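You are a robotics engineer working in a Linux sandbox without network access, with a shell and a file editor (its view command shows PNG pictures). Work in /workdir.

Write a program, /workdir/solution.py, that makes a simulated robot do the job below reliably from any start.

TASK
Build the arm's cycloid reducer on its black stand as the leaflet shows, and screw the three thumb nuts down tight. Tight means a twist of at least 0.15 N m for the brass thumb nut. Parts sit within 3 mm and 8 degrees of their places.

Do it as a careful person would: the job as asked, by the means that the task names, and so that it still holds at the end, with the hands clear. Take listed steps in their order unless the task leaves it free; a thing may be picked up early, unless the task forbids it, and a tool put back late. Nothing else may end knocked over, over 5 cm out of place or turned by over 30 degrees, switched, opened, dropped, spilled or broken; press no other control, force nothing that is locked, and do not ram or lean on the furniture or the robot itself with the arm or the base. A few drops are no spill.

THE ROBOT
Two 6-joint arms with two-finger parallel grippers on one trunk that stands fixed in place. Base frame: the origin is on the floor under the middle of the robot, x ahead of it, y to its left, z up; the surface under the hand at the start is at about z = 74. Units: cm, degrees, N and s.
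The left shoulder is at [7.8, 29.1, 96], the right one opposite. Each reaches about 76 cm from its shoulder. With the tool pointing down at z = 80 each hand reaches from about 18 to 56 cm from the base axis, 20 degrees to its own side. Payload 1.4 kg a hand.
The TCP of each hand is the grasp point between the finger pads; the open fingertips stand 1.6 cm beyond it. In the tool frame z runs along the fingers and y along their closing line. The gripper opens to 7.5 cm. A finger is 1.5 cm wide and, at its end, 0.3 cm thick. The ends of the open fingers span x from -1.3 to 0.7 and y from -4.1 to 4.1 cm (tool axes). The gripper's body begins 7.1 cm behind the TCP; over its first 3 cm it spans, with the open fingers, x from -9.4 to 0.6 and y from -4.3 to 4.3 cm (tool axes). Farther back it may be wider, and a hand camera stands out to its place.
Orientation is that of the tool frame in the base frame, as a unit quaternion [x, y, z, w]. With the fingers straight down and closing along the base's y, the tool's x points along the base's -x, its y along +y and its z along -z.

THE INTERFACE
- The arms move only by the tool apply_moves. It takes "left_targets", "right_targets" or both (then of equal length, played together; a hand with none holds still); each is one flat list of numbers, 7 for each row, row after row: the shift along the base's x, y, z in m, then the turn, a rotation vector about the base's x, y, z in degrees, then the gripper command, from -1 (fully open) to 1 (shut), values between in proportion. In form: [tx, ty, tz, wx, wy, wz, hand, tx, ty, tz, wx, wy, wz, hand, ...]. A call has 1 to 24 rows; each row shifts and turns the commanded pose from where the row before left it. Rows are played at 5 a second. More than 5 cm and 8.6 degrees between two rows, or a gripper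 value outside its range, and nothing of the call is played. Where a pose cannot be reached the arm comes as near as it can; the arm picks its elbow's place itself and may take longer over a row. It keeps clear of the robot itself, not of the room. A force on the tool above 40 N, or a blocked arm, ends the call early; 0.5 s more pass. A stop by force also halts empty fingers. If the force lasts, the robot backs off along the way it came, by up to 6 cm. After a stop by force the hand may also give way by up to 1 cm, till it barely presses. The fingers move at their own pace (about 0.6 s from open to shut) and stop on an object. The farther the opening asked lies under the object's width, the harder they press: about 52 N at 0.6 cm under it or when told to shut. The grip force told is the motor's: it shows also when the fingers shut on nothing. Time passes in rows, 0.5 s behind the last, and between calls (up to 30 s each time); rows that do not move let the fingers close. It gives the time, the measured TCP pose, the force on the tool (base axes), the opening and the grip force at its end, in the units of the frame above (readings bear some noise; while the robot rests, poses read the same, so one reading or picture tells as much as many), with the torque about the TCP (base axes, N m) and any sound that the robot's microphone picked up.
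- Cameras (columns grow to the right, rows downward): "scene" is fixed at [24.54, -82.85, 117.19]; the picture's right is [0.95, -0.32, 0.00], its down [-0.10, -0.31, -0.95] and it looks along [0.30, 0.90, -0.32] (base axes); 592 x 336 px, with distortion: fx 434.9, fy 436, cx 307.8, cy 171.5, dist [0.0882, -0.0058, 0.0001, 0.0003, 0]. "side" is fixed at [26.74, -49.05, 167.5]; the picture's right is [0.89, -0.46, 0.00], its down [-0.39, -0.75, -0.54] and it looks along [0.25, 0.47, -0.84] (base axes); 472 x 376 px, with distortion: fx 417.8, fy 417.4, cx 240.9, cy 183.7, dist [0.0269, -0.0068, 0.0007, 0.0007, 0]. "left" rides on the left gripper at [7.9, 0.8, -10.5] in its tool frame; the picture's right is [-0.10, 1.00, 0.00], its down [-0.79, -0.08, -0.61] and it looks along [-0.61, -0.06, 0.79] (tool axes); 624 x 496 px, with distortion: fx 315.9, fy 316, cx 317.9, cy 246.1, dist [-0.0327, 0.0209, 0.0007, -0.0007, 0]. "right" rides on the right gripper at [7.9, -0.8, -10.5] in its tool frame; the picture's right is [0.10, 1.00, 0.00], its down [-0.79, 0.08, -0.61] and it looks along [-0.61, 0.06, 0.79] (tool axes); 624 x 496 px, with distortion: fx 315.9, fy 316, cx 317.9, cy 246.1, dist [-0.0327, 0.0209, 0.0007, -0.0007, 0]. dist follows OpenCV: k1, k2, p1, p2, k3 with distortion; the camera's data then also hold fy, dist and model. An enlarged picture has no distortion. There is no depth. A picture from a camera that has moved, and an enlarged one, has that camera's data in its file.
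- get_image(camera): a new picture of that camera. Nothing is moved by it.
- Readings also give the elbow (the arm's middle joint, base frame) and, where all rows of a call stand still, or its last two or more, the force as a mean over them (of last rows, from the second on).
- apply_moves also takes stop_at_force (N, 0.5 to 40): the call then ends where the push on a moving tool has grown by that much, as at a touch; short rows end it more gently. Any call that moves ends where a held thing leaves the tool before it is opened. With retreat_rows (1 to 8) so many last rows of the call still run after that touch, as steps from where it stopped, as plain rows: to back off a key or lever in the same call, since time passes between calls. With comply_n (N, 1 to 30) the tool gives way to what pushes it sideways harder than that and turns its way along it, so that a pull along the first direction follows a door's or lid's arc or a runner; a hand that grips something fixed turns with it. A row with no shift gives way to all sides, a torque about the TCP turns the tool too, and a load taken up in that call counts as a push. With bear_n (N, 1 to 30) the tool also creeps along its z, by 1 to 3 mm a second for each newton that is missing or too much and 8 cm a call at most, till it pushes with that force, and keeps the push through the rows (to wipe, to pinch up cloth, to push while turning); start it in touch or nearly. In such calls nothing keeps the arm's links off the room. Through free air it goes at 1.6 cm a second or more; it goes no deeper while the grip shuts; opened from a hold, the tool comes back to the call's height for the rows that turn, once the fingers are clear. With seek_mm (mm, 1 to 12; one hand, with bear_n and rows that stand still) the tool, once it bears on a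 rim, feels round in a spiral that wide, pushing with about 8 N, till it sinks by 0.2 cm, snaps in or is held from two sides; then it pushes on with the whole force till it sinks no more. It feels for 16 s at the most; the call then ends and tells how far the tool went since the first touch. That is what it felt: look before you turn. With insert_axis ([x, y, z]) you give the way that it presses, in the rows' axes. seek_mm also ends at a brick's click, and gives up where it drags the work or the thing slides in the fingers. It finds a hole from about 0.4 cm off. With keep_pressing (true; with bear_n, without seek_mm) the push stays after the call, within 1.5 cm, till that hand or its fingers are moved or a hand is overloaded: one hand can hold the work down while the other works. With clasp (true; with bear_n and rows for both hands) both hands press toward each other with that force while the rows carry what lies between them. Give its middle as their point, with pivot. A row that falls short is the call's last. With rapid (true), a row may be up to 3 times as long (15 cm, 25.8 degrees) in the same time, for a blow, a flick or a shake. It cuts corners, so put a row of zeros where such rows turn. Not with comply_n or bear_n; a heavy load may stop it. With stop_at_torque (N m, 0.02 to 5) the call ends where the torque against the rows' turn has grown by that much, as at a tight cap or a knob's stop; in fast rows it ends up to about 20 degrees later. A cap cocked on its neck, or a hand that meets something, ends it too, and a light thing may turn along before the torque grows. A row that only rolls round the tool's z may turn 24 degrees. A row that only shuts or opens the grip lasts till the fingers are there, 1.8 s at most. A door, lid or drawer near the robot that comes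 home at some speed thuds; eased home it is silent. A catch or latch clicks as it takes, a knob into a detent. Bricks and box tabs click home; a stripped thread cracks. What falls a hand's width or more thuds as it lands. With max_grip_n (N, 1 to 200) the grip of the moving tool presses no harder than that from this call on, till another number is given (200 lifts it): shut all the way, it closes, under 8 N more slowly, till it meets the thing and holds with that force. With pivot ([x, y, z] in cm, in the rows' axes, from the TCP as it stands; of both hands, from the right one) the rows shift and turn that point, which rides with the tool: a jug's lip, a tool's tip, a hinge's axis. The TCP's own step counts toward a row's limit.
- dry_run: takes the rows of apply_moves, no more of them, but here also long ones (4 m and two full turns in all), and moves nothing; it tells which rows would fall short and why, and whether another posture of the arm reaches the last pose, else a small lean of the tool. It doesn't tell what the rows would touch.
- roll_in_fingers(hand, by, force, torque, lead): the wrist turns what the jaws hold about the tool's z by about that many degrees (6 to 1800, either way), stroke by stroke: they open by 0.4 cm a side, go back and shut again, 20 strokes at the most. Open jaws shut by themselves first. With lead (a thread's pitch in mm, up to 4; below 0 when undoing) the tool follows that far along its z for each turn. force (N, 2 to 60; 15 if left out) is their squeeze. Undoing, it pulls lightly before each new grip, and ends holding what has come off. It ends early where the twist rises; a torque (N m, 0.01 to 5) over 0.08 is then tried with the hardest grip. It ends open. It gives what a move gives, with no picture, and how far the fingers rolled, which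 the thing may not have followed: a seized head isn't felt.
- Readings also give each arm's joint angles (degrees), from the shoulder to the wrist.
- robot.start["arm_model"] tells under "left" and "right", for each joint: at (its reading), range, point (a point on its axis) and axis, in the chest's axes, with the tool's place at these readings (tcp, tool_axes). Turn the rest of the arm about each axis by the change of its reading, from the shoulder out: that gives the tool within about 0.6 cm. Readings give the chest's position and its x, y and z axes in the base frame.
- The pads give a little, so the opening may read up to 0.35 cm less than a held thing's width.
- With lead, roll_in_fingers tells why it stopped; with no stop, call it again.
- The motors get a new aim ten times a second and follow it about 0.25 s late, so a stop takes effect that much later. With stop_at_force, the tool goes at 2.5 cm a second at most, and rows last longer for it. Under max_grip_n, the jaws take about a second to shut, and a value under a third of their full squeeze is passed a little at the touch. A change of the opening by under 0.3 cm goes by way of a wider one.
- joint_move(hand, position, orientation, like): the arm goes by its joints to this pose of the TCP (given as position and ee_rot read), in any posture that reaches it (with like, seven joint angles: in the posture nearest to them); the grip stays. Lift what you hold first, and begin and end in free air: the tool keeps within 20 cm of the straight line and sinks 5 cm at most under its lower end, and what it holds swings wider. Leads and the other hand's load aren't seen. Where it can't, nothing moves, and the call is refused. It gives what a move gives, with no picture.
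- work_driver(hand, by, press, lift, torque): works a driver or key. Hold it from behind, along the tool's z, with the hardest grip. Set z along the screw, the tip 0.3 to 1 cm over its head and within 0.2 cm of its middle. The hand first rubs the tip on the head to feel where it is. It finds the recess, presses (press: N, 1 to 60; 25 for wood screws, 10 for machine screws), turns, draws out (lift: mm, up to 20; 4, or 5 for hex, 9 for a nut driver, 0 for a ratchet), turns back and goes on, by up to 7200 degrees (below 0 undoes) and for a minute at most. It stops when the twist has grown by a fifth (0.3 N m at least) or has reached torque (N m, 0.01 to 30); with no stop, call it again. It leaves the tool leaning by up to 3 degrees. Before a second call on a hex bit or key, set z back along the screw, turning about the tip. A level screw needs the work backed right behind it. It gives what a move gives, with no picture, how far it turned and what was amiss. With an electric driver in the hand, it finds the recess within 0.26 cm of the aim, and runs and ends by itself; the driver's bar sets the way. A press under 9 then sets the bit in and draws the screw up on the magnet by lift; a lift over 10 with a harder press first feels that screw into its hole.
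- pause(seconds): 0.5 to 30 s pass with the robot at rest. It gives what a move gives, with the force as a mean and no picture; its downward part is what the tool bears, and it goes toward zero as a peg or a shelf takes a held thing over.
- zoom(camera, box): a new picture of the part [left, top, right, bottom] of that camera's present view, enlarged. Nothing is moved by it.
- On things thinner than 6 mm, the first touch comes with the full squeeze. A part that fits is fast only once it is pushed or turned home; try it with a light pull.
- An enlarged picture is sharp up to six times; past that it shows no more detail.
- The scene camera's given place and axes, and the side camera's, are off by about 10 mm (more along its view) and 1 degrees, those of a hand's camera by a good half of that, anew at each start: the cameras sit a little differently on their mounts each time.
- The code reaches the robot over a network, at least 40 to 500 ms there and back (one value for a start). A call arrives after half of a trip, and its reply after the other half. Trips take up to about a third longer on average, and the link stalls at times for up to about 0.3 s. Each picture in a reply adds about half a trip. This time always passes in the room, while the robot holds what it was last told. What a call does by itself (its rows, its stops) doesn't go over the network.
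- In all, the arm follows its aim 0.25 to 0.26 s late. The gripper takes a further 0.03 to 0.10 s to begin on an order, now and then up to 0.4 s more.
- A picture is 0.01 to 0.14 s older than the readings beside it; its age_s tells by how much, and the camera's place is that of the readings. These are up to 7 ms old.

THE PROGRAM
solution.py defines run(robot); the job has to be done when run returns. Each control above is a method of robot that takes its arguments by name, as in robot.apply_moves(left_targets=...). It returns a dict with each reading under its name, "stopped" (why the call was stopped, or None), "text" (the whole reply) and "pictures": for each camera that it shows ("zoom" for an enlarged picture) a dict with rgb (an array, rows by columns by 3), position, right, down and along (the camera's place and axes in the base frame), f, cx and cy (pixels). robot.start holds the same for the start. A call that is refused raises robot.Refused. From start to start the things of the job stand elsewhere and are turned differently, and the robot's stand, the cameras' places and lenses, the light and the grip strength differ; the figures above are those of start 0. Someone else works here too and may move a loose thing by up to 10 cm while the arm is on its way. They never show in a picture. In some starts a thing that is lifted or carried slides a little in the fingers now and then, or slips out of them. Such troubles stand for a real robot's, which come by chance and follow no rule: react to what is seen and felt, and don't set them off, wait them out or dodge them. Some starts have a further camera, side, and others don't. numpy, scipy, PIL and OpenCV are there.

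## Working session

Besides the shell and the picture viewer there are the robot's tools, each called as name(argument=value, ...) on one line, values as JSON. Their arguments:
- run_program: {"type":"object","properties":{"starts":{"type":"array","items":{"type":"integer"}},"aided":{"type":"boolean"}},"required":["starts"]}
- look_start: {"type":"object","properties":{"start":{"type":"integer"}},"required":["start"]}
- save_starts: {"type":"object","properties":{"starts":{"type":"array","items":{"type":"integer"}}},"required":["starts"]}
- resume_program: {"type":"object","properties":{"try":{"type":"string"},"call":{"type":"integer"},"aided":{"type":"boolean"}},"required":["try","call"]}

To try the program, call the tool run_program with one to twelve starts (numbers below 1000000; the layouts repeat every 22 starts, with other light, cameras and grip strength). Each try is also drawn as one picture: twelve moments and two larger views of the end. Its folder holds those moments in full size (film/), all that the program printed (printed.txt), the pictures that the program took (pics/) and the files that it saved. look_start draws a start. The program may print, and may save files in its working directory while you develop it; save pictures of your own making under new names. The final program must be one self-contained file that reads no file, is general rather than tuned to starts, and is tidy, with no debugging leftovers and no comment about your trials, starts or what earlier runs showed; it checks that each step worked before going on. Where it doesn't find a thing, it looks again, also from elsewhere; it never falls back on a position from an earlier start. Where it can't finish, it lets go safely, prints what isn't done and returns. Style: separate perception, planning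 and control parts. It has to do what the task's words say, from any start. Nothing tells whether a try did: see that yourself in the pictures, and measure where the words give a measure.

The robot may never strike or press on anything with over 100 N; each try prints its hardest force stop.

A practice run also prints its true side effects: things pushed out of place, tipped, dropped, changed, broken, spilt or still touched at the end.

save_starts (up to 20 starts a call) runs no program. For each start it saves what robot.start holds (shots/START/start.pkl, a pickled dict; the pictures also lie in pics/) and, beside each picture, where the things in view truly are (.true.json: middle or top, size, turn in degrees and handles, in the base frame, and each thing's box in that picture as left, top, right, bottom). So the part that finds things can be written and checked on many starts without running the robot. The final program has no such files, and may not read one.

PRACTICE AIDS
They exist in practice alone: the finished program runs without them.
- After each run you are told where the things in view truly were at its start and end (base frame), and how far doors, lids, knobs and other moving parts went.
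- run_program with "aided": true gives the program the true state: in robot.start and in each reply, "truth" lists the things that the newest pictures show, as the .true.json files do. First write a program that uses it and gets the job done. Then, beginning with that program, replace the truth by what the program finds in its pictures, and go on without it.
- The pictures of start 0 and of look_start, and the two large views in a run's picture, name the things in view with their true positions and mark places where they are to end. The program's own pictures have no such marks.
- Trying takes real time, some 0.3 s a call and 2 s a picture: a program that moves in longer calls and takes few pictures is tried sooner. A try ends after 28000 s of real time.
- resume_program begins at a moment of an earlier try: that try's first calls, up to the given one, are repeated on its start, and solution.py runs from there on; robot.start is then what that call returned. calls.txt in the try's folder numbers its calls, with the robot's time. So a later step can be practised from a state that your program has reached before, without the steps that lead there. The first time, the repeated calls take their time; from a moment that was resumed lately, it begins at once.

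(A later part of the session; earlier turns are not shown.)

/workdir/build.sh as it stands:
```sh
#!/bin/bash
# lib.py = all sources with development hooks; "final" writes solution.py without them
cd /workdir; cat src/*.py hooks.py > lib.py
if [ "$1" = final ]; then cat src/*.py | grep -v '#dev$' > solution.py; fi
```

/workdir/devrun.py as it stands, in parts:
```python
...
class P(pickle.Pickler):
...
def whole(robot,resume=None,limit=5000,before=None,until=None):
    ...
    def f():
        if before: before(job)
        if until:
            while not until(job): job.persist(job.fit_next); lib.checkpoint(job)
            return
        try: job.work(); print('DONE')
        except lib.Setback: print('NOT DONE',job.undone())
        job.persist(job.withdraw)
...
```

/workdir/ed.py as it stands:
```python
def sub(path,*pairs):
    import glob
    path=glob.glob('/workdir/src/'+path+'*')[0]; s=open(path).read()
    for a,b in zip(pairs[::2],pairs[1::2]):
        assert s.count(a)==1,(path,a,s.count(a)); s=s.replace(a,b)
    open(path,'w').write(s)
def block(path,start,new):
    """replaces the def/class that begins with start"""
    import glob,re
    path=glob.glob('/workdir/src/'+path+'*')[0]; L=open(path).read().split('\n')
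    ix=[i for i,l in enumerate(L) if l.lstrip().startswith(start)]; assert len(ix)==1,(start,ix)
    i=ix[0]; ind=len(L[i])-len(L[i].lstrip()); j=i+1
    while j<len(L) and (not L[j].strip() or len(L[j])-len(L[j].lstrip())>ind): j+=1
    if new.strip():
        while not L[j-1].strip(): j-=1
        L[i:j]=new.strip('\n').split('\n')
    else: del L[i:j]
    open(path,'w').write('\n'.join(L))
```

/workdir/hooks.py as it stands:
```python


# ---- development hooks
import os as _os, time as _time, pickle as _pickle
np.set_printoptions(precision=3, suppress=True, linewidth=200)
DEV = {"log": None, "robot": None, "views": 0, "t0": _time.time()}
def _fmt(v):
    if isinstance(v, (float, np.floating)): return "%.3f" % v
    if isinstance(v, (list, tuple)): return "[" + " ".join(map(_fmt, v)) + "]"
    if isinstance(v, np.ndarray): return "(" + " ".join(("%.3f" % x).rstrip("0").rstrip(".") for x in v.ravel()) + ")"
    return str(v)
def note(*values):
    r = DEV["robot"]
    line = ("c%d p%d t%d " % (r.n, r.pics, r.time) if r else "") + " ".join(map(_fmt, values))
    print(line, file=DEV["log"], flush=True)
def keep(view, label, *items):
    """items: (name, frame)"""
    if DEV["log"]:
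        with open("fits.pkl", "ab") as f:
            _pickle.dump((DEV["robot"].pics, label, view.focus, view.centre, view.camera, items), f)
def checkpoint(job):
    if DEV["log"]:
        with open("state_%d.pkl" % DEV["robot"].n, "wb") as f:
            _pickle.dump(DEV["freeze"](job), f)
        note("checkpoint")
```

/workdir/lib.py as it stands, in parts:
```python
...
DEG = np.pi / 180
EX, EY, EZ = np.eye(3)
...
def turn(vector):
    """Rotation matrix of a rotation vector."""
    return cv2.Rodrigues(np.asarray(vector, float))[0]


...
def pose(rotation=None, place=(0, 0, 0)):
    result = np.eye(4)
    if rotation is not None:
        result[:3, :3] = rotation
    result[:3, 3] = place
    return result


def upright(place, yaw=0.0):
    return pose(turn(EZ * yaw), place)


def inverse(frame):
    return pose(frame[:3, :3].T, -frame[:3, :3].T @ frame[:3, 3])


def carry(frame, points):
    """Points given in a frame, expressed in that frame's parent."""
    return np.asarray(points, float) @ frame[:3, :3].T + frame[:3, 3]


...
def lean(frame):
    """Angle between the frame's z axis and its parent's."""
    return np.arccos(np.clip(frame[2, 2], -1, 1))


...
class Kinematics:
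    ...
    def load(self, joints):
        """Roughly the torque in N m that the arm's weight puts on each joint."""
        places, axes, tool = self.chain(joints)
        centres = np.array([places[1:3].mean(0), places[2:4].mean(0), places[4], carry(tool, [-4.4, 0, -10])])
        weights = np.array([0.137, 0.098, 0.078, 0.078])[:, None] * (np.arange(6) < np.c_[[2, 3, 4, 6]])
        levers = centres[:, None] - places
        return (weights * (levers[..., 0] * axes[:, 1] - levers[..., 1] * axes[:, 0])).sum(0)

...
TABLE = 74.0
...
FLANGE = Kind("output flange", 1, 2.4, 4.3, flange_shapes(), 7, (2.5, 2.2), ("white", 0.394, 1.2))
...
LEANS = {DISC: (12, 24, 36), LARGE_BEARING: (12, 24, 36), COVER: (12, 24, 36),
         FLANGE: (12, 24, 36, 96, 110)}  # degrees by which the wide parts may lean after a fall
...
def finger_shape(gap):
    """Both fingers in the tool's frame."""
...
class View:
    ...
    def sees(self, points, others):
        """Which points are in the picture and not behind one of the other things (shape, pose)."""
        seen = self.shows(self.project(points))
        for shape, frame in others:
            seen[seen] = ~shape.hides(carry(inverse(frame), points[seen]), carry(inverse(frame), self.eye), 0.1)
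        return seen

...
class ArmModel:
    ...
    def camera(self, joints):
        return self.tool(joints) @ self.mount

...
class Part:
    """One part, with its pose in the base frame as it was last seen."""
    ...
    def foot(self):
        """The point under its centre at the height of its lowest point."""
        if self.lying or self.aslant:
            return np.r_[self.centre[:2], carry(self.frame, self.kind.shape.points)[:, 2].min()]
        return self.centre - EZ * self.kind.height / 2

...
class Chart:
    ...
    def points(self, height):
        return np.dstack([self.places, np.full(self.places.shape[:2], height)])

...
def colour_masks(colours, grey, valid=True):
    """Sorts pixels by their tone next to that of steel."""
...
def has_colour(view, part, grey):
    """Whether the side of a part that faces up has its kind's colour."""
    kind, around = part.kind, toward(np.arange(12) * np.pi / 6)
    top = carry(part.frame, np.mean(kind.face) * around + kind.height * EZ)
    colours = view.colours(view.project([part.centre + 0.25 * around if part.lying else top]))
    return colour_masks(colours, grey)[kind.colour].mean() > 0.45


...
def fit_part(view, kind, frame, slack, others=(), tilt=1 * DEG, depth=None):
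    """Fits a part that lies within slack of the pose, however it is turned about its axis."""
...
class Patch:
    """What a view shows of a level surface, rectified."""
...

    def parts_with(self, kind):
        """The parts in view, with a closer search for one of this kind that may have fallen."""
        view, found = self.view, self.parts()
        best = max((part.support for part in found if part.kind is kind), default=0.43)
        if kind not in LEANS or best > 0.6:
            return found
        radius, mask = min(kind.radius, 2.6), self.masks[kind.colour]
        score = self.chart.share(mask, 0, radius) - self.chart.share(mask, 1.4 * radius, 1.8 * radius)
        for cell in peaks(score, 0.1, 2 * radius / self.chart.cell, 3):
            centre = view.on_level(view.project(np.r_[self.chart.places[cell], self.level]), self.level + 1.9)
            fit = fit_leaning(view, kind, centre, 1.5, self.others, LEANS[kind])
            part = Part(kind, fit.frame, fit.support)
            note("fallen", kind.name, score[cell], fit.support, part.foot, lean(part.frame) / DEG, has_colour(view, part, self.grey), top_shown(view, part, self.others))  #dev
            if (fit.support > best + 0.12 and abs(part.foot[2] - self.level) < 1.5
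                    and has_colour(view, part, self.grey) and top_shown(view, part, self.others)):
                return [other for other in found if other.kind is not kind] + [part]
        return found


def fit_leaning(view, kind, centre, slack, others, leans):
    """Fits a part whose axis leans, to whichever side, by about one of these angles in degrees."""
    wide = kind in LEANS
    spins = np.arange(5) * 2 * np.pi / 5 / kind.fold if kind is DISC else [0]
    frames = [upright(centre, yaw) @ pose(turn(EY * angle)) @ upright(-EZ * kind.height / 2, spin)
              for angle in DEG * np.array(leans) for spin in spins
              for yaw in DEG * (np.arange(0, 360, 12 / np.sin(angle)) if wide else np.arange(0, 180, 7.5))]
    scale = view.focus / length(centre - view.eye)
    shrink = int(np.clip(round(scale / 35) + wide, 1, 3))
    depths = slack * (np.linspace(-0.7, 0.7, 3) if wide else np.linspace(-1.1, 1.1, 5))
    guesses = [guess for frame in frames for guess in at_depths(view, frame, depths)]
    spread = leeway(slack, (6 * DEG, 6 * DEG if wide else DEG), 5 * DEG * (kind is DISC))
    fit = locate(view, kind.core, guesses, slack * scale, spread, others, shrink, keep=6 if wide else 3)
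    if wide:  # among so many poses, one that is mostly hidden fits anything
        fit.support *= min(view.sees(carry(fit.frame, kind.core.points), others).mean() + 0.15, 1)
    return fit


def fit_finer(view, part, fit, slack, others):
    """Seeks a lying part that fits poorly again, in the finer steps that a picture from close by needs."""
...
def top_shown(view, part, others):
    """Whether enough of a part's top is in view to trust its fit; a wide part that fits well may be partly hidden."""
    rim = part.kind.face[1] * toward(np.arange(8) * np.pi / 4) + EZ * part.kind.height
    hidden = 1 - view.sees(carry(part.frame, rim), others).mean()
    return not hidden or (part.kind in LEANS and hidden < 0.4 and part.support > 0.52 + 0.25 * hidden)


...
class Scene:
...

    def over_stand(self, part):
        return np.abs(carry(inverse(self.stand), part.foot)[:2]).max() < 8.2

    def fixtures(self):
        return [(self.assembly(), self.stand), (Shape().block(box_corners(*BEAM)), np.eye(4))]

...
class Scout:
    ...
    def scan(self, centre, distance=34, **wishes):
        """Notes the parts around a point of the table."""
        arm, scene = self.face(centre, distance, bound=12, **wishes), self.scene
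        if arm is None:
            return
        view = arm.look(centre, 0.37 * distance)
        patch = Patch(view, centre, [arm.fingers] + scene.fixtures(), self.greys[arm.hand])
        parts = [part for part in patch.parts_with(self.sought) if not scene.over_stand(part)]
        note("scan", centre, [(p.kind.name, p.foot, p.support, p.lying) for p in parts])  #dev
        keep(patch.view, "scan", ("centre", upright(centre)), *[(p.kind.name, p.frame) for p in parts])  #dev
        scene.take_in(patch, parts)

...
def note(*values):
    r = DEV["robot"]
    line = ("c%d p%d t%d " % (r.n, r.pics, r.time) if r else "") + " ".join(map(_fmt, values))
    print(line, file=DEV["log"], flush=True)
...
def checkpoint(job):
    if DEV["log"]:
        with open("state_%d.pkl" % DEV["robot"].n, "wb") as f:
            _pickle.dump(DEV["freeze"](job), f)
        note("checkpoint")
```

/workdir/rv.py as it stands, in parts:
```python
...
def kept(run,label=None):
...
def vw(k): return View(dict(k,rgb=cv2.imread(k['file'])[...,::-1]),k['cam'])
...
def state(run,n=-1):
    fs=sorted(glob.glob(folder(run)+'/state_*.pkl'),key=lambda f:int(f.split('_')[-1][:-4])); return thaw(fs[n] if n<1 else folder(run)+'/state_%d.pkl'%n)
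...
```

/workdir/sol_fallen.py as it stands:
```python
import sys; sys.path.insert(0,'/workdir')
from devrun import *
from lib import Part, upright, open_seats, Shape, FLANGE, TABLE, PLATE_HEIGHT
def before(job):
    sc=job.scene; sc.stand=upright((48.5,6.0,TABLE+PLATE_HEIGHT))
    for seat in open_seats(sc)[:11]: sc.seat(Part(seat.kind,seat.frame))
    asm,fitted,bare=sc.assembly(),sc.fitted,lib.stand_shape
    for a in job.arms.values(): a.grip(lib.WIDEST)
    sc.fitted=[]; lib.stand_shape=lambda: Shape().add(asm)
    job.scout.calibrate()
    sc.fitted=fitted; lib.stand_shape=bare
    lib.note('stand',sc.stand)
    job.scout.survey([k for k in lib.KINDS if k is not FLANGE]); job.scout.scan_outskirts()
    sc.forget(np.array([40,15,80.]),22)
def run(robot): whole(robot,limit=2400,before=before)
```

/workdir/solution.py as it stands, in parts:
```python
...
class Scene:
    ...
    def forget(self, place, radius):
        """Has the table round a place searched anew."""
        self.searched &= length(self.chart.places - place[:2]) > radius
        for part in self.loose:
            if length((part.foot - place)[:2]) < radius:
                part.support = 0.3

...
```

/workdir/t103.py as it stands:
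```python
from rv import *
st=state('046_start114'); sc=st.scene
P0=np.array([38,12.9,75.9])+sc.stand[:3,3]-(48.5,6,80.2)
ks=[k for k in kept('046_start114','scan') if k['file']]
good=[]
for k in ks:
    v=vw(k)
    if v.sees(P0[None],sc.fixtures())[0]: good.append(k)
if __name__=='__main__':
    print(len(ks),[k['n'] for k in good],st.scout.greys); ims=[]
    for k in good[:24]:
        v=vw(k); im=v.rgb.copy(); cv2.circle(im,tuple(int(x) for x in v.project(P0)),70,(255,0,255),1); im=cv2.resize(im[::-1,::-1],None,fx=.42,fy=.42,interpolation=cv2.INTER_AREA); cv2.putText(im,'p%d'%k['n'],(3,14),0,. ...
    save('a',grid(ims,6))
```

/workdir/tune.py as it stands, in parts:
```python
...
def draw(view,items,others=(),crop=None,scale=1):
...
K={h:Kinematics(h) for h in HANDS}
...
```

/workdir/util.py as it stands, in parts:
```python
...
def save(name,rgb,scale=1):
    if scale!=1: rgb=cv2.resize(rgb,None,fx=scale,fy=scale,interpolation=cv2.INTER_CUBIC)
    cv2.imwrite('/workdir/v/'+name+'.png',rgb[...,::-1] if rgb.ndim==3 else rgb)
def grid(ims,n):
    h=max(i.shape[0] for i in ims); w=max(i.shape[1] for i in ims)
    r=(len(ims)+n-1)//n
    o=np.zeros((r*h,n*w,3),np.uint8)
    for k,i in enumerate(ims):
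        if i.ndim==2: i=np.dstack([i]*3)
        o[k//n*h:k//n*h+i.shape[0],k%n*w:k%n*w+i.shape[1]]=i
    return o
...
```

```bash
cd /workdir && python - <<'E'
from ed import *
sub('36','''    def parts_with(self, kind):
        """The parts in view, with a closer search for one of this kind that may have fallen."""''','''    def parts_with(self, kind, field=True):
        """The parts in view, with a closer search of a field of cells for one of this kind that may have fallen."""''',
'min(kind.radius, 2.6), self.masks[kind.colour]\n        score','min(kind.radius, 2.6), self.masks[kind.colour] & field\n        score',
'''            if (fit.support > best + 0.12 and abs(part.foot[2] - self.level) < 1.5
                    and has_colour(view, part, self.grey) and top_shown(view, part, self.others)):''','''            shiny = kind is FLANGE and part.lying  # the side of its hub mirrors the room
            if (fit.support > best + 0.12 and abs(part.foot[2] - self.level) < 1.5
                    and (shiny or has_colour(view, part, self.grey)) and top_shown(view, part, self.others)):''',
'''    def over_stand(self, part):
        return np.abs(carry(inverse(self.stand), part.foot)[:2]).max() < 8.2
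''','''    def beside_stand(self, points):
        """How far outside the stand's foot the points are."""
        return np.abs(carry(inverse(self.stand), points)[..., :2]).max(-1) - 8.2

    def over_stand(self, part):
        return self.beside_stand(part.foot) < 0
''')
sub('55','''        parts = [part for part in patch.parts_with(self.sought) if not''','''        field = self.sought is not FLANGE or scene.beside_stand(patch.chart.points(TABLE)) > 0.5  # both are light
        parts = [part for part in patch.parts_with(self.sought, field) if not''')
E
./build.sh; cat > t105.py <<'E'
from rv import *
from t103 import good,sc
from multiprocessing import Pool
G=pickle.load(open('greys114.pkl','rb')); Patch.parts=lambda s:[]
import io,contextlib
def one(k):
    b=io.StringIO()
    with contextlib.redirect_stdout(b):
        v=vw(k); p=Patch(v,k['items'][0][1][:3,3],sc.fixtures(),G['left'])
        r=p.parts_with(FLANGE,sc.beside_stand(p.chart.points(TABLE))>.5)
    return '%d %s\n%s'%(k['n'],[(q.foot,round(q.support,2)) for q in r],b.getvalue())
with Pool(2) as P:
    for o in P.map(one,[k for k in good if k['n'] in (23,28,46,56,64,74,91,105,113,119,136,167)]): print(o,end='')
E
time timeout 300 python t105.py
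```

```text
23 []
fallen output flange 0.224 0.518 (37.673 12.912 73.826) 110.813 False True
fallen output flange 0.215 0.281 (31.261 12.151 69.777) 6.560 True True
28 []
fallen output flange 0.810 0.537 (37.303 12.947 73.679) 111.710 True True
fallen output flange 0.152 0.088 (18.478 16.604 74.244) 13.405 True False
46 []
fallen output flange 0.230 0.367 (41.691 13.995 73.27) 114.470 False True
56 [(array([37.771, 12.841, 73.782]), np.float64(0.69))]
fallen output flange 0.252 0.690 (37.771 12.841 73.782) 110.883 True True
64 [(array([37.638, 13.015, 73.959]), np.float64(0.65))]
fallen output flange 0.248 0.654 (37.638 13.015 73.959) 110.674 False True
74 []
fallen output flange 0.144 0.514 (37.568 12.77 73.958) 111.437 False True
91 []
fallen output flange 0.256 0.511 (37.593 12.857 73.902) 110.488 False True
105 [(array([37.748, 12.799, 73.804]), np.float64(0.71))]
fallen output flange 0.231 0.711 (37.748 12.799 73.804) 111.013 False True
113 [(array([37.628, 12.966, 73.97 ]), np.float64(0.62))]
fallen output flange 0.251 0.621 (37.628 12.966 73.97) 110.744 False True
119 []
fallen output flange 0.152 0.490 (37.602 12.804 73.957) 111.080 False True
136 []
fallen output flange 0.243 0.486 (37.605 12.873 73.915) 110.541 False True
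167 [(array([37.542, 13.051, 73.674]), np.float64(0.57))]
fallen output flange 0.823 0.569 (37.542 13.051 73.674) 111.562 True True
real	0m12.103s
user	0m17.853s
sys	0m0.487s
```

```bash
cd /workdir && python - <<'E'
from ed import *
sub('36','''            shiny = kind is FLANGE and part.lying  # the side of its hub mirrors the room
            if (fit.support > best + 0.12 and abs(part.foot[2] - self.level) < 1.5''','''            shiny = kind is FLANGE and part.lying  # the side of its hub mirrors the room
            if (fit.support > best + (0.05 if shiny else 0.12) and abs(part.foot[2] - self.level) < 1.5''')
s=open('sol_fallen.py').read()
s=s.replace("    lib.note('stand',sc.stand)\n","    lib.note('stand',sc.stand); job.scout.greys.update(pickle.load(open('/workdir/greys114.pkl','rb')))\n")
s=s.replace("    sc.forget(np.array([40,15,80.]),22)\n","    sc.forget(np.array([40,15,80.]),22); lib.checkpoint(job)\n")
s=s.replace("whole(robot,limit=2400,before=before)","whole(robot,limit=1200,before=before,until=lambda job: job.scene.fitted[-1].kind is FLANGE)")
open('sol_fallen.py','w').write(s)
E
./build.sh; cp sol_fallen.py solution.py
```

```text
(no output)
```

resume_program(try="045_start114", call=370)

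```text
start 114: the program ran to its end; ended at 1544 s after 202 calls; force stops 0; side effects: none; picture: runs/047_start114/film.png
truly, at the start (base frame, cm): eccentric cam middle [36.7, 0.6, 74.5], turned -153.0 degrees; small red bearing middle [35.3, 16.4, 74.5], turned 90.0 degrees; lobed disc middle [61.6, 19.3, 74.5], turned 123.0 degrees; bronze roller middle [65.2, -15.6, 74.9], turned -141.0 degrees; bronze roller middle [50.9, 22.9, 74.9], turned 104.0 degrees; bronze roller middle [64.4, -19.8, 74.9], turned -3.0 degrees; bronze roller middle [65.4, -1.9, 74.9], turned -161.0 degrees; bronze roller middle [38.2, -29.2, 74.6], turned -179.0 degrees; bronze roller middle [50.0, 27.7, 74.9], turned 31.0 degrees; bronze roller middle [40.3, -13.2, 75.9], turned 118.0 degrees; bronze roller middle [66.5, -26.5, 74.9], turned -73.0 degrees; output flange middle [38.6, 26.4, 76.1], turned -91.0 degrees; large black bearing middle [56.4, 39.7, 74.5], turned 117.0 degrees; reducer cover middle [22.4, 18.4, 75.0], turned -179.0 degrees; white spacer middle [49.4, -21.2, 74.9], turned 150.0 degrees; white spacer middle [37.0, -5.3, 74.9], turned -134.0 degrees
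truly, at the end (base frame, cm): eccentric cam middle [48.5, 5.8, 80.7], turned -90.0 degrees; small red bearing middle [48.5, 5.9, 80.7], turned 83.0 degrees; lobed disc middle [48.5, 5.8, 80.7], turned 115.0 degrees; bronze roller middle [48.5, 2.6, 81.1], turned -111.0 degrees; bronze roller middle [46.1, 3.6, 81.1], turned 73.0 degrees; bronze roller middle [50.9, 8.4, 81.1], turned 32.0 degrees; bronze roller middle [46.1, 8.4, 81.1], turned -119.0 degrees; bronze roller middle [48.5, 9.4, 81.1], turned -36.0 degrees; bronze roller middle [50.9, 3.6, 81.1], turned -6.0 degrees; bronze roller middle [51.9, 6.0, 81.1], turned 135.0 degrees; bronze roller middle [45.1, 6.0, 81.1], turned -38.0 degrees; output flange middle [35.0, 10.5, 75.9], turned -11.0 degrees; large black bearing middle [56.4, 39.7, 74.5], turned 117.0 degrees; reducer cover middle [22.4, 18.4, 75.0], turned -179.0 degrees; white spacer middle [49.4, -21.2, 74.9], turned 150.0 degrees; white spacer middle [37.0, -5.3, 74.9], turned -134.0 degrees
EXC SystemExit('time limit')
```

```bash
cd /workdir && cp final_045.py solution.py; grep -vE " face | sighting | strays " runs/047_start114/notes.txt | grep -vE "fallen output flange [0-9.]+ 0\.[0-3]" | awk '/checkpoint/{f=1} f' | grep -E "flange|sweep|plan|real|SET|inspect|checkp" | cut -c1-230 | head -70; sed -n '/^def plan_carry/,/^def plan_fetch/p' src/40_plan.py | head -150
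```

```text
c71 p30 t987 checkpoint
c83 p35 t1024 fallen output flange 0.582 0.495 (37.558 12.827 74.01) 110.745 True True
c83 p35 t1024 scan (32 7.2 74) [[cover (21.917 19.963 74.2) 0.650 False] [brass thumb nut (30.789 11.226 74.215) 0.688 False] [output flange (37.558 12.827 74.01) 0.495 True]]
c83 p35 t1024 plan slide output flange (37.562 12.832 74) 36.831 5.835 left (-1.452 -1.376 0) push
c86 p36 t1065 inspect output flange 0.576 0 (37.52 12.571 73.965) (9.758 -52.697)
c86 p36 t1065 pick output flange left moved (-0.042 -0.261 0) -0.000 joints (-21.608 29.656 62.101 -53.517 -20.335 16.003) 61.972 
c90 p36 t1075 sweep (-1.048 -0.618 -0.118) (-1.815 -1.72 0)
c101 p40 t1110 fallen output flange 0.634 0.507 (36.862 12.643 73.921) 110.432 True True
c101 p40 t1110 scan (37.2 9.6 74) [[brass thumb nut (30.857 11.223 74.209) 0.713 False] [output flange (36.862 12.643 73.921) 0.507 True]]
c101 p40 t1110 plan slide output flange (36.835 12.597 74) 30.203 0.995 left (-1.966 -3.483 0) push
c104 p41 t1150 inspect output flange 0.620 0 (36.809 12.343 73.995) (18.524 -50.206)
c104 p41 t1150 pick output flange left moved (-0.026 -0.254 0) -0.000 joints (-29.866 23.703 52.745 -26.823 -0.251 0.306) 52.484 
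c109 p41 t1162 sweep (-2.001 -3.836 -0.01) (-2.212 -3.919 0)
c122 p46 t1203 fallen output flange 0.600 0.406 (73.879 -27.011 71.683) 39.634 True False
c124 p47 t1210 fallen output flange 0.536 0.431 (40.671 -26.905 71.649) 93.738 True True
c124 p47 t1210 fallen output flange 0.472 0.431 (37.894 -26.81 75.414) 93.704 True True
c131 p50 t1231 fallen output flange 0.372 0.413 (34.579 10.03 74.218) 116.010 True True
c142 p55 t1275 fallen output flange 0.517 0.404 (70.752 -0.534 73.684) 107.664 True True
c144 p56 t1287 fallen output flange 0.483 0.511 (75.512 43.296 73.965) 37.538 True True
c144 p56 t1287 fallen output flange 0.471 0.601 (76.676 50.667 70.736) 40.160 True True
c151 p59 t1313 fallen output flange 0.602 0.409 (41.655 -25.903 74.933) 112.595 True True
c157 p62 t1337 fallen output flange 0.574 0.489 (74.136 -1.579 72.263) 95.577 True True
c169 p67 t1378 fallen output flange 0.683 0.431 (80.262 -31.694 72.93) 96.033 True True
c169 p67 t1378 fallen output flange 0.659 0.482 (81.228 -42.632 72.194) 98.117 True True
c171 p68 t1390 fallen output flange 0.321 0.485 (39.229 10.707 77.627) 112.938 True False
c173 p69 t1409 fallen output flange 0.149 0.424 (38.949 3.688 83.885) 95.240 False True
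c184 p72 t1469 fallen output flange 0.564 0.419 (42.871 -15.903 71.482) 103.786 True True
c188 p74 t1487 fallen output flange 0.732 0.443 (42.53 -16.031 72.686) 94.805 True True
c188 p74 t1487 fallen output flange 0.702 0.485 (42.379 -24.365 74.393) 94.736 True False
c202 p81 t1543 fallen output flange 0.579 0.470 (41.444 -23.054 74.502) 111.693 True False
    while not until(job): job.persist(job.fit_next); lib.checkpoint(job)
    plan = plan_carry(self.models, self.scene, self.scout.find(kind), placing, by_top=by_top)
c202 p81 t1543 real 1202.610 cpu 526.820 MB 215
def plan_carry(models, scene, parts, placing, direct=True, by_top=False):
    """The best next carry that gets one of the parts into a hand, or closer to it.

    placing: each hand's costs of the grasps where the part is wanted. Unless direct, it is only brought closer.
    """
    picking = {(part, hand): costs for part in parts
               for hand, costs in pick_costs(models, part, Obstacles(scene, part), by_top).items()}
    options = [Carry(70, parts[0])]  # what costs more would knock against something
    for part, hand in picking:
        if direct and hand in placing and not part.lying:
            costs = carry_costs(picking[part, hand], placing[hand], part.kind.fold)[0]
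            options.append(Carry(costs.min(), part, hand, grasps(part)[lowest(costs)]))
    detour = 3.0
    part = min(picking, key=lambda key: picking[key].min() + 5 * key[0].lying)[0]
    easiest = min(picking[part, hand].min() for hand in models)
    slide = plan_slide(models, scene, part, easiest)
    if easiest > 6: note("plan slide", part.kind.name, part.foot, easiest, slide.cost, slide.hand, slide.shift, slide.means)  #dev
    if slide.hand:
        return slide
    for hands in itertools.product(models, placing):
        if picking[part, hands[0]].min() + placing[hands[1]].min() + detour < min(options).cost:
            options += relays(models, scene, part, hands, picking[part, hands[0]] + detour, placing[hands[1]])
    note("plan", part.kind.name, [(o.hand, o.cost, o.spot is not None) for o in sorted(options)[:3]], [(h, c.min()) for h, c in placing.items()])  #dev
    return min(options)


def plan_fetch(models, scene):
```

```bash
cd /workdir && cat > t106.py <<'E'
from rv import *
sc=state('047_start114').scene; G=pickle.load(open('greys114.pkl','rb'))
P0=np.array([35,10.5,75.9])+sc.stand[:3,3]-(48.5,6,80.2); ims=[]
for k in kept('047_start114','scan'):
    if k['file'] and k['n']>41 and vw(k).sees(P0[None],sc.fixtures())[0]:
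        v=vw(k); a=fit_leaning(v,FLANGE,P0,1.5,sc.fixtures(),LEANS[FLANGE]); b=fit_finer(v,Part(FLANGE,a.frame),a,1.0,sc.fixtures()); c=fit_part(v,FLANGE,b.frame,.3,sc.fixtures(),5*DEG,.5)
        print(k['n'],*['%.2f l%.0f y%.0f %s|'%(f.support,lean(f.frame)/DEG,Part(FLANGE,f.frame).yaw/DEG,Part(FLANGE,f.frame).foot) for f in (a,b,c)])
        im=cv2.resize(draw(v,[(FLANGE.core,a.frame)])[::-1,::-1],None,fx=.8,fy=.8,interpolation=cv2.INTER_AREA); cv2.putText(im,'p%d'%k['n'],(3,14),0,.5,(255,0,255),1); ims.append(im)
save('a',grid(ims,3))
E
python t106.py
```

```text
45 0.37 l111 y-69 [34.011 10.164 74.22 ]| 0.52 l110 y-71 [34.5   10.436 73.908]| 0.53 l110 y-71 [34.524 10.47  73.849]|
50 0.49 l111 y-71 [34.604 10.078 74.344]| 0.78 l111 y-71 [34.627 10.074 74.29 ]| 0.78 l111 y-71 [34.617 10.076 74.317]|
72 0.53 l111 y-71 [34.547 10.148 73.798]| 0.68 l111 y-71 [34.538 10.251 73.72 ]| 0.68 l111 y-71 [34.543 10.137 73.806]|
73 0.24 l107 y64 [34.965 10.513 73.651]| 0.24 l107 y64 [34.965 10.513 73.651]| 0.24 l107 y64 [34.969 10.576 73.581]|
```

View /workdir/v/a.png

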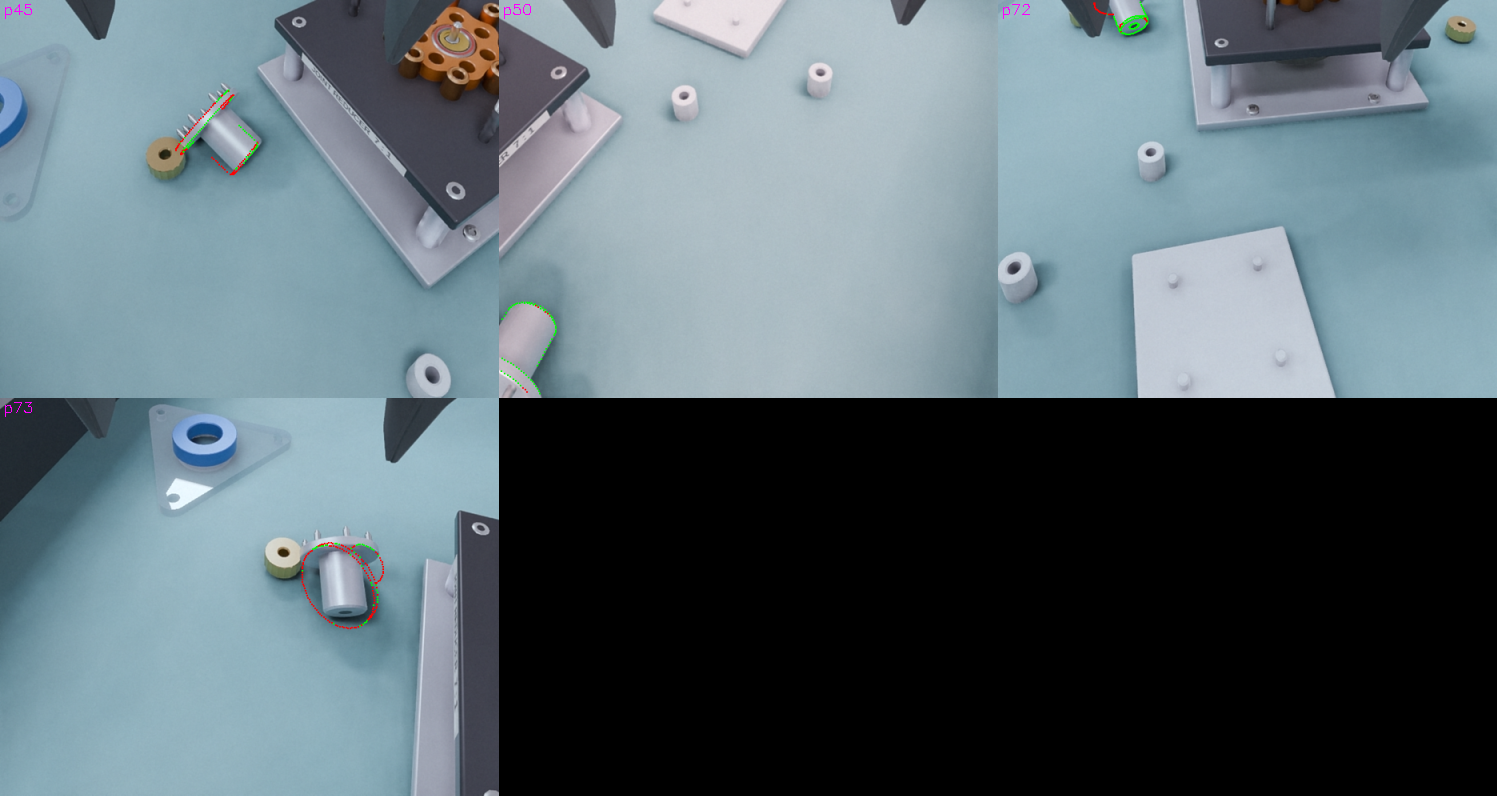

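```bash
cd /workdir && python - <<'E'
from ed import *
sub('36','''    frames = [upright(centre, yaw) @ pose(turn(EY * angle)) @ upright(-EZ * kind.height / 2, spin)
              for angle in DEG * np.array(leans) for spin in spins
              for yaw in DEG * (np.arange(0, 360, 12 / np.sin(angle)) if wide else np.arange(0, 180, 7.5))]
''','''    steps = {angle: 12 / np.sin(angle) if angle < 100 * DEG else 4 for angle in DEG * np.array(leans)}
    frames = [upright(centre, yaw) @ pose(turn(EY * angle)) @ upright(-EZ * kind.height / 2, spin)
              for angle, step in steps.items() for spin in spins
              for yaw in DEG * (np.arange(0, 360, step) if wide else np.arange(0, 180, 7.5))]
''')
E
./build.sh; cat > t107.py <<'E'
from rv import *
from multiprocessing import Pool
import io,contextlib
G=pickle.load(open('greys114.pkl','rb')); Patch.parts=lambda s:[]
S={r:state(r).scene for r in ('046_start114','047_start114')}
def one(a):
    r,k=a; sc=S[r]; b=io.StringIO()
    with contextlib.redirect_stdout(b):
        v=vw(k); c=k['items'][0][1][:3,3]; hand=max(G,key=lambda h:colour_masks(v.smooth,G[h])['table'].mean())
        p=Patch(v,c,sc.fixtures()+[(finger_shape(7.5),v.camera@inverse(K[hand].mount))],G[hand])
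        q=p.parts_with(FLANGE,sc.beside_stand(p.chart.points(TABLE))>.5)
    return r[:3],k['n'],[(x.foot.round(1),round(float(x.support),2)) for x in q]
jobs=[('046_start114',k) for k in kept('046_start114','scan') if k['n'] in (23,28,46,56,64,74,91,119,136,167)]+[('047_start114',k) for k in kept('047_start114','scan') if k['n']>30 and k['file']]
with Pool(2) as P: R=P.map(one,jobs)
for o in R:
    if o[2]: print(*o)
print('none:',[(a,b) for a,b,c in R if not c])
E
time timeout 400 python t107.py; ls runs/047_start114/state*
```

```text
046 23 [(array([37.7, 12.9, 73.9]), 0.52)]
046 28 [(array([37.3, 12.9, 73.7]), 0.59)]
046 46 [(array([37.6, 12.8, 74. ]), 0.52)]
046 56 [(array([37.8, 12.8, 73.8]), 0.69)]
046 64 [(array([37.6, 13. , 74. ]), 0.65)]
046 74 [(array([37.6, 12.8, 74. ]), 0.51)]
046 91 [(array([37.6, 12.9, 73.9]), 0.51)]
046 119 [(array([37.6, 12.8, 74. ]), 0.48)]
046 136 [(array([37.6, 12.9, 73.9]), 0.49)]
046 167 [(array([37.6, 12.9, 73.5]), 0.58)]
047 35 [(array([37.6, 12.8, 74. ]), 0.5)]
047 40 [(array([36.9, 12.6, 73.9]), 0.55)]
047 45 [(array([36.9,  9.3, 75.2]), 0.53)]
047 73 [(array([34.5, 10.6, 73.8]), 0.69)]
none: [('047', 33), ('047', 34), ('047', 38), ('047', 39), ('047', 43), ('047', 44), ('047', 46), ('047', 47), ('047', 48), ('047', 49), ('047', 50), ('047', 51), ('047', 52), ('047', 53), ('047', 54), ('047', 55), ('047', 56), ('047', 57), ('047', 58), ('047', 59), ('047', 60), ('047', 61), ('047', 62), ('047', 63), ('047', 64), ('047', 65), ('047', 66), ('047', 67), ('047', 70), ('047', 71), ('047', 72), ('047', 74), ('047', 75), ('047', 76), ('047', 77), ('047', 78), ('047', 79), ('047', 80), ('047', 81)]
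runs/047_start114/state_71.pkl
real	1m10.190s
user	2m14.282s
sys	0m1.618s
```

```bash
cd /workdir && cp sol_fallen.py solution.py
```

```text
(no output)
```

resume_program(try="045_start114", call=370)

```text
start 114: the program ran to its end; ended at 1295 s after 162 calls; force stops 0; side effects: none; picture: runs/048_start114/film.png
truly, at the start (base frame, cm): eccentric cam middle [36.7, 0.6, 74.5], turned -153.0 degrees; small red bearing middle [35.3, 16.4, 74.5], turned 90.0 degrees; lobed disc middle [61.6, 19.3, 74.5], turned 123.0 degrees; bronze roller middle [65.2, -15.6, 74.9], turned -141.0 degrees; bronze roller middle [50.9, 22.9, 74.9], turned 104.0 degrees; bronze roller middle [64.4, -19.8, 74.9], turned -3.0 degrees; bronze roller middle [65.4, -1.9, 74.9], turned -161.0 degrees; bronze roller middle [38.2, -29.2, 74.6], turned -179.0 degrees; bronze roller middle [50.0, 27.7, 74.9], turned 31.0 degrees; bronze roller middle [40.3, -13.2, 75.9], turned 118.0 degrees; bronze roller middle [66.5, -26.5, 74.9], turned -73.0 degrees; output flange middle [38.6, 26.4, 76.1], turned -91.0 degrees; large black bearing middle [56.4, 39.7, 74.5], turned 117.0 degrees; reducer cover middle [22.4, 18.4, 75.0], turned -179.0 degrees; white spacer middle [49.4, -21.2, 74.9], turned 150.0 degrees; white spacer middle [37.0, -5.3, 74.9], turned -134.0 degrees
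truly, at the end (base frame, cm): eccentric cam middle [48.5, 5.8, 80.7], turned -90.0 degrees; small red bearing middle [48.5, 5.9, 80.7], turned 83.0 degrees; lobed disc middle [48.6, 5.8, 80.7], turned 115.0 degrees; bronze roller middle [48.5, 2.6, 81.1], turned -111.0 degrees; bronze roller middle [46.1, 3.6, 81.1], turned 73.0 degrees; bronze roller middle [50.9, 8.4, 81.1], turned 32.0 degrees; bronze roller middle [46.1, 8.4, 81.1], turned -119.0 degrees; bronze roller middle [48.5, 9.4, 81.1], turned -36.0 degrees; bronze roller middle [50.9, 3.6, 81.1], turned -6.0 degrees; bronze roller middle [51.9, 6.0, 81.1], turned 135.0 degrees; bronze roller middle [45.1, 6.0, 81.1], turned -38.0 degrees; output flange middle [48.5, 6.0, 82.6], turned 116.0 degrees; large black bearing middle [56.4, 39.7, 74.5], turned 117.0 degrees; reducer cover middle [22.4, 18.4, 75.0], turned -179.0 degrees; white spacer middle [49.4, -21.2, 74.9], turned 150.0 degrees; white spacer middle [37.0, -5.3, 74.9], turned -134.0 degrees
```

```bash
cd /workdir && grep -E "inspect|load|set down|SETBACK|SOUND|fitted|real" runs/048_start114/notes.txt | cut -c1-140; ./build.sh final; python chk.py; python -c "import solution"; diff final_045.py solution.py; cp solution.py final_049.py; rm -rf src_049; cp -r src src_049
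```

```text
c86 p36 t1071 inspect output flange 0.565 0 (37.621 12.579 73.948) (9.994 -52.541)
c107 p41 t1156 inspect output flange 0.621 0 (36.832 12.373 74.004) (18.547 -50.209)
c127 p46 t1243 inspect output flange 0.557 0 (34.445 10.224 74.367) (9.603 -52.671)
c131 p47 t1249 load output flange 0.574 0 (-0.026 0.08 -0.03) (-17.875 -0.354 -2.264)
c135 p47 t1259 set down (47.785 24.499 74.015) 14.536
c139 p48 t1268 inspect output flange 0.709 0 (48.124 24.229 73.833) (0.232 -0.51)
c143 p49 t1274 load output flange 0.694 0 (-0.051 -0.05 -0.089) (1.059 -0.157 -0.727)
c159 p56 t1291 fitted output flange 0.771 0 (-0.004 -0.008 0.044) (0.003 -0.002 -0.003) (-0.072 0.097)
c162 p57 t1294 fitted output flange 0.765 0 (0.013 0.024 0.074) (-0.035 0.019 0.041) (-0.054 0.234)
c162 p57 t1294 real 814.002 cpu 338.179 MB 189
unused def __lt__
2592 lines; long: 0
906c906
<     return fit
---
>     return fit_finer(view, part, fit, 0.9, [fingers]) if part.lying and fit.support < 0.42 else fit
966,967c966,967
<     def parts_with(self, kind):
<         """The parts in view, with a closer search for one of this kind that may have fallen."""
---
>     def parts_with(self, kind, field=True):
>         """The parts in view, with a closer search of a field of cells for one of this kind that may have fallen."""
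972c972
<         radius, mask = min(kind.radius, 2.6), self.masks[kind.colour]
---
>         radius, mask = min(kind.radius, 2.6), self.masks[kind.colour] & field
978,979c978,980
<             if (fit.support > best + 0.12 and abs(part.foot[2] - self.level) < 1.5
<                     and has_colour(view, part, self.grey) and top_shown(view, part, self.others)):
---
>             shiny = kind is FLANGE and part.lying  # the side of its hub mirrors the room
>             if (fit.support > best + (0.05 if shiny else 0.12) and abs(part.foot[2] - self.level) < 1.5
>                     and (shiny or has_colour(view, part, self.grey)) and top_shown(view, part, self.others)):
987a989
>     steps = {angle: 12 / np.sin(angle) if angle < 100 * DEG else 4 for angle in DEG * np.array(leans)}
989,990c991,992
<               for angle in DEG * np.array(leans) for spin in spins
<               for yaw in DEG * (np.arange(0, 360, 12 / np.sin(angle)) if wide else np.arange(0, 180, 7.5))]
---
>               for angle, step in steps.items() for spin in spins
>               for yaw in DEG * (np.arange(0, 360, step) if wide else np.arange(0, 180, 7.5))]
1002,1006c1004,1006
< def fit_lying(view, part, slack, others):
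<     """Fits a part that lies or leans. A small one that fits poorly is sought again in finer steps."""
<     kind = part.kind
<     fit = fit_leaning(view, kind, part.centre, slack, others, [lean(part.frame) / DEG])
<     if kind in LEANS or fit.support > 0.55:
---
> def fit_finer(view, part, fit, slack, others):
>     """Seeks a lying part that fits poorly again, in the finer steps that a picture from close by needs."""
>     if fit.support > 0.55:
1008,1010c1008,1012
<     centred = shifted(fit.frame, -Part(kind, fit.frame).centre)
<     frames = [upright(part.centre, yaw) @ centred for yaw in DEG * np.arange(-10, 11, 2)]
<     guesses = [guess for frame in frames for guess in at_depths(view, frame, slack * np.linspace(-1.1, 1.1, 13))]
---
>     kind, wide = part.kind, part.kind in LEANS
>     frames = [pose(fit.frame[:3, :3] @ turn(DEG * np.r_[tip, 0]), part.centre) @ upright(-EZ * kind.height / 2)
>               for tip in itertools.product(range(-10, 11, 2), range(-9, 10, 3) if wide else [0])]
>     depths = slack * np.linspace(-1.1, 1.1, 7 if wide else 13)
>     guesses = [guess for frame in frames for guess in at_depths(view, frame, depths)]
1012c1014
<                    leeway(slack, (6 * DEG, DEG), 0), others, shrink=1, keep=8)
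---
>                    leeway(slack, (6 * DEG, 6 * DEG if wide else DEG), 0), others, shrink=1 + wide, keep=8)
1084a1087,1090
>     def beside_stand(self, points):
>         """How far outside the stand's foot the points are."""
>         return np.abs(carry(inverse(self.stand), points)[..., :2]).max(-1) - 8.2
> 
1086c1092
<         return np.abs(carry(inverse(self.stand), part.foot)[:2]).max() < 8.2
---
>         return self.beside_stand(part.foot) < 0
1984c1990,1991
<         parts = [part for part in patch.parts_with(self.sought) if not scene.over_stand(part)]
---
>         field = self.sought is not FLANGE or scene.beside_stand(patch.chart.points(TABLE)) > 0.5  # both are light
>         parts = [part for part in patch.parts_with(self.sought, field) if not scene.over_stand(part)]
2071c2078,2079
<             fit = fit_lying(view, part, 1.2, others)
---
>             fit = fit_leaning(view, kind, part.centre, 1.2, others, [lean(part.frame) / DEG])
>             fit = fit_finer(view, part, fit, 1.2, others)
```

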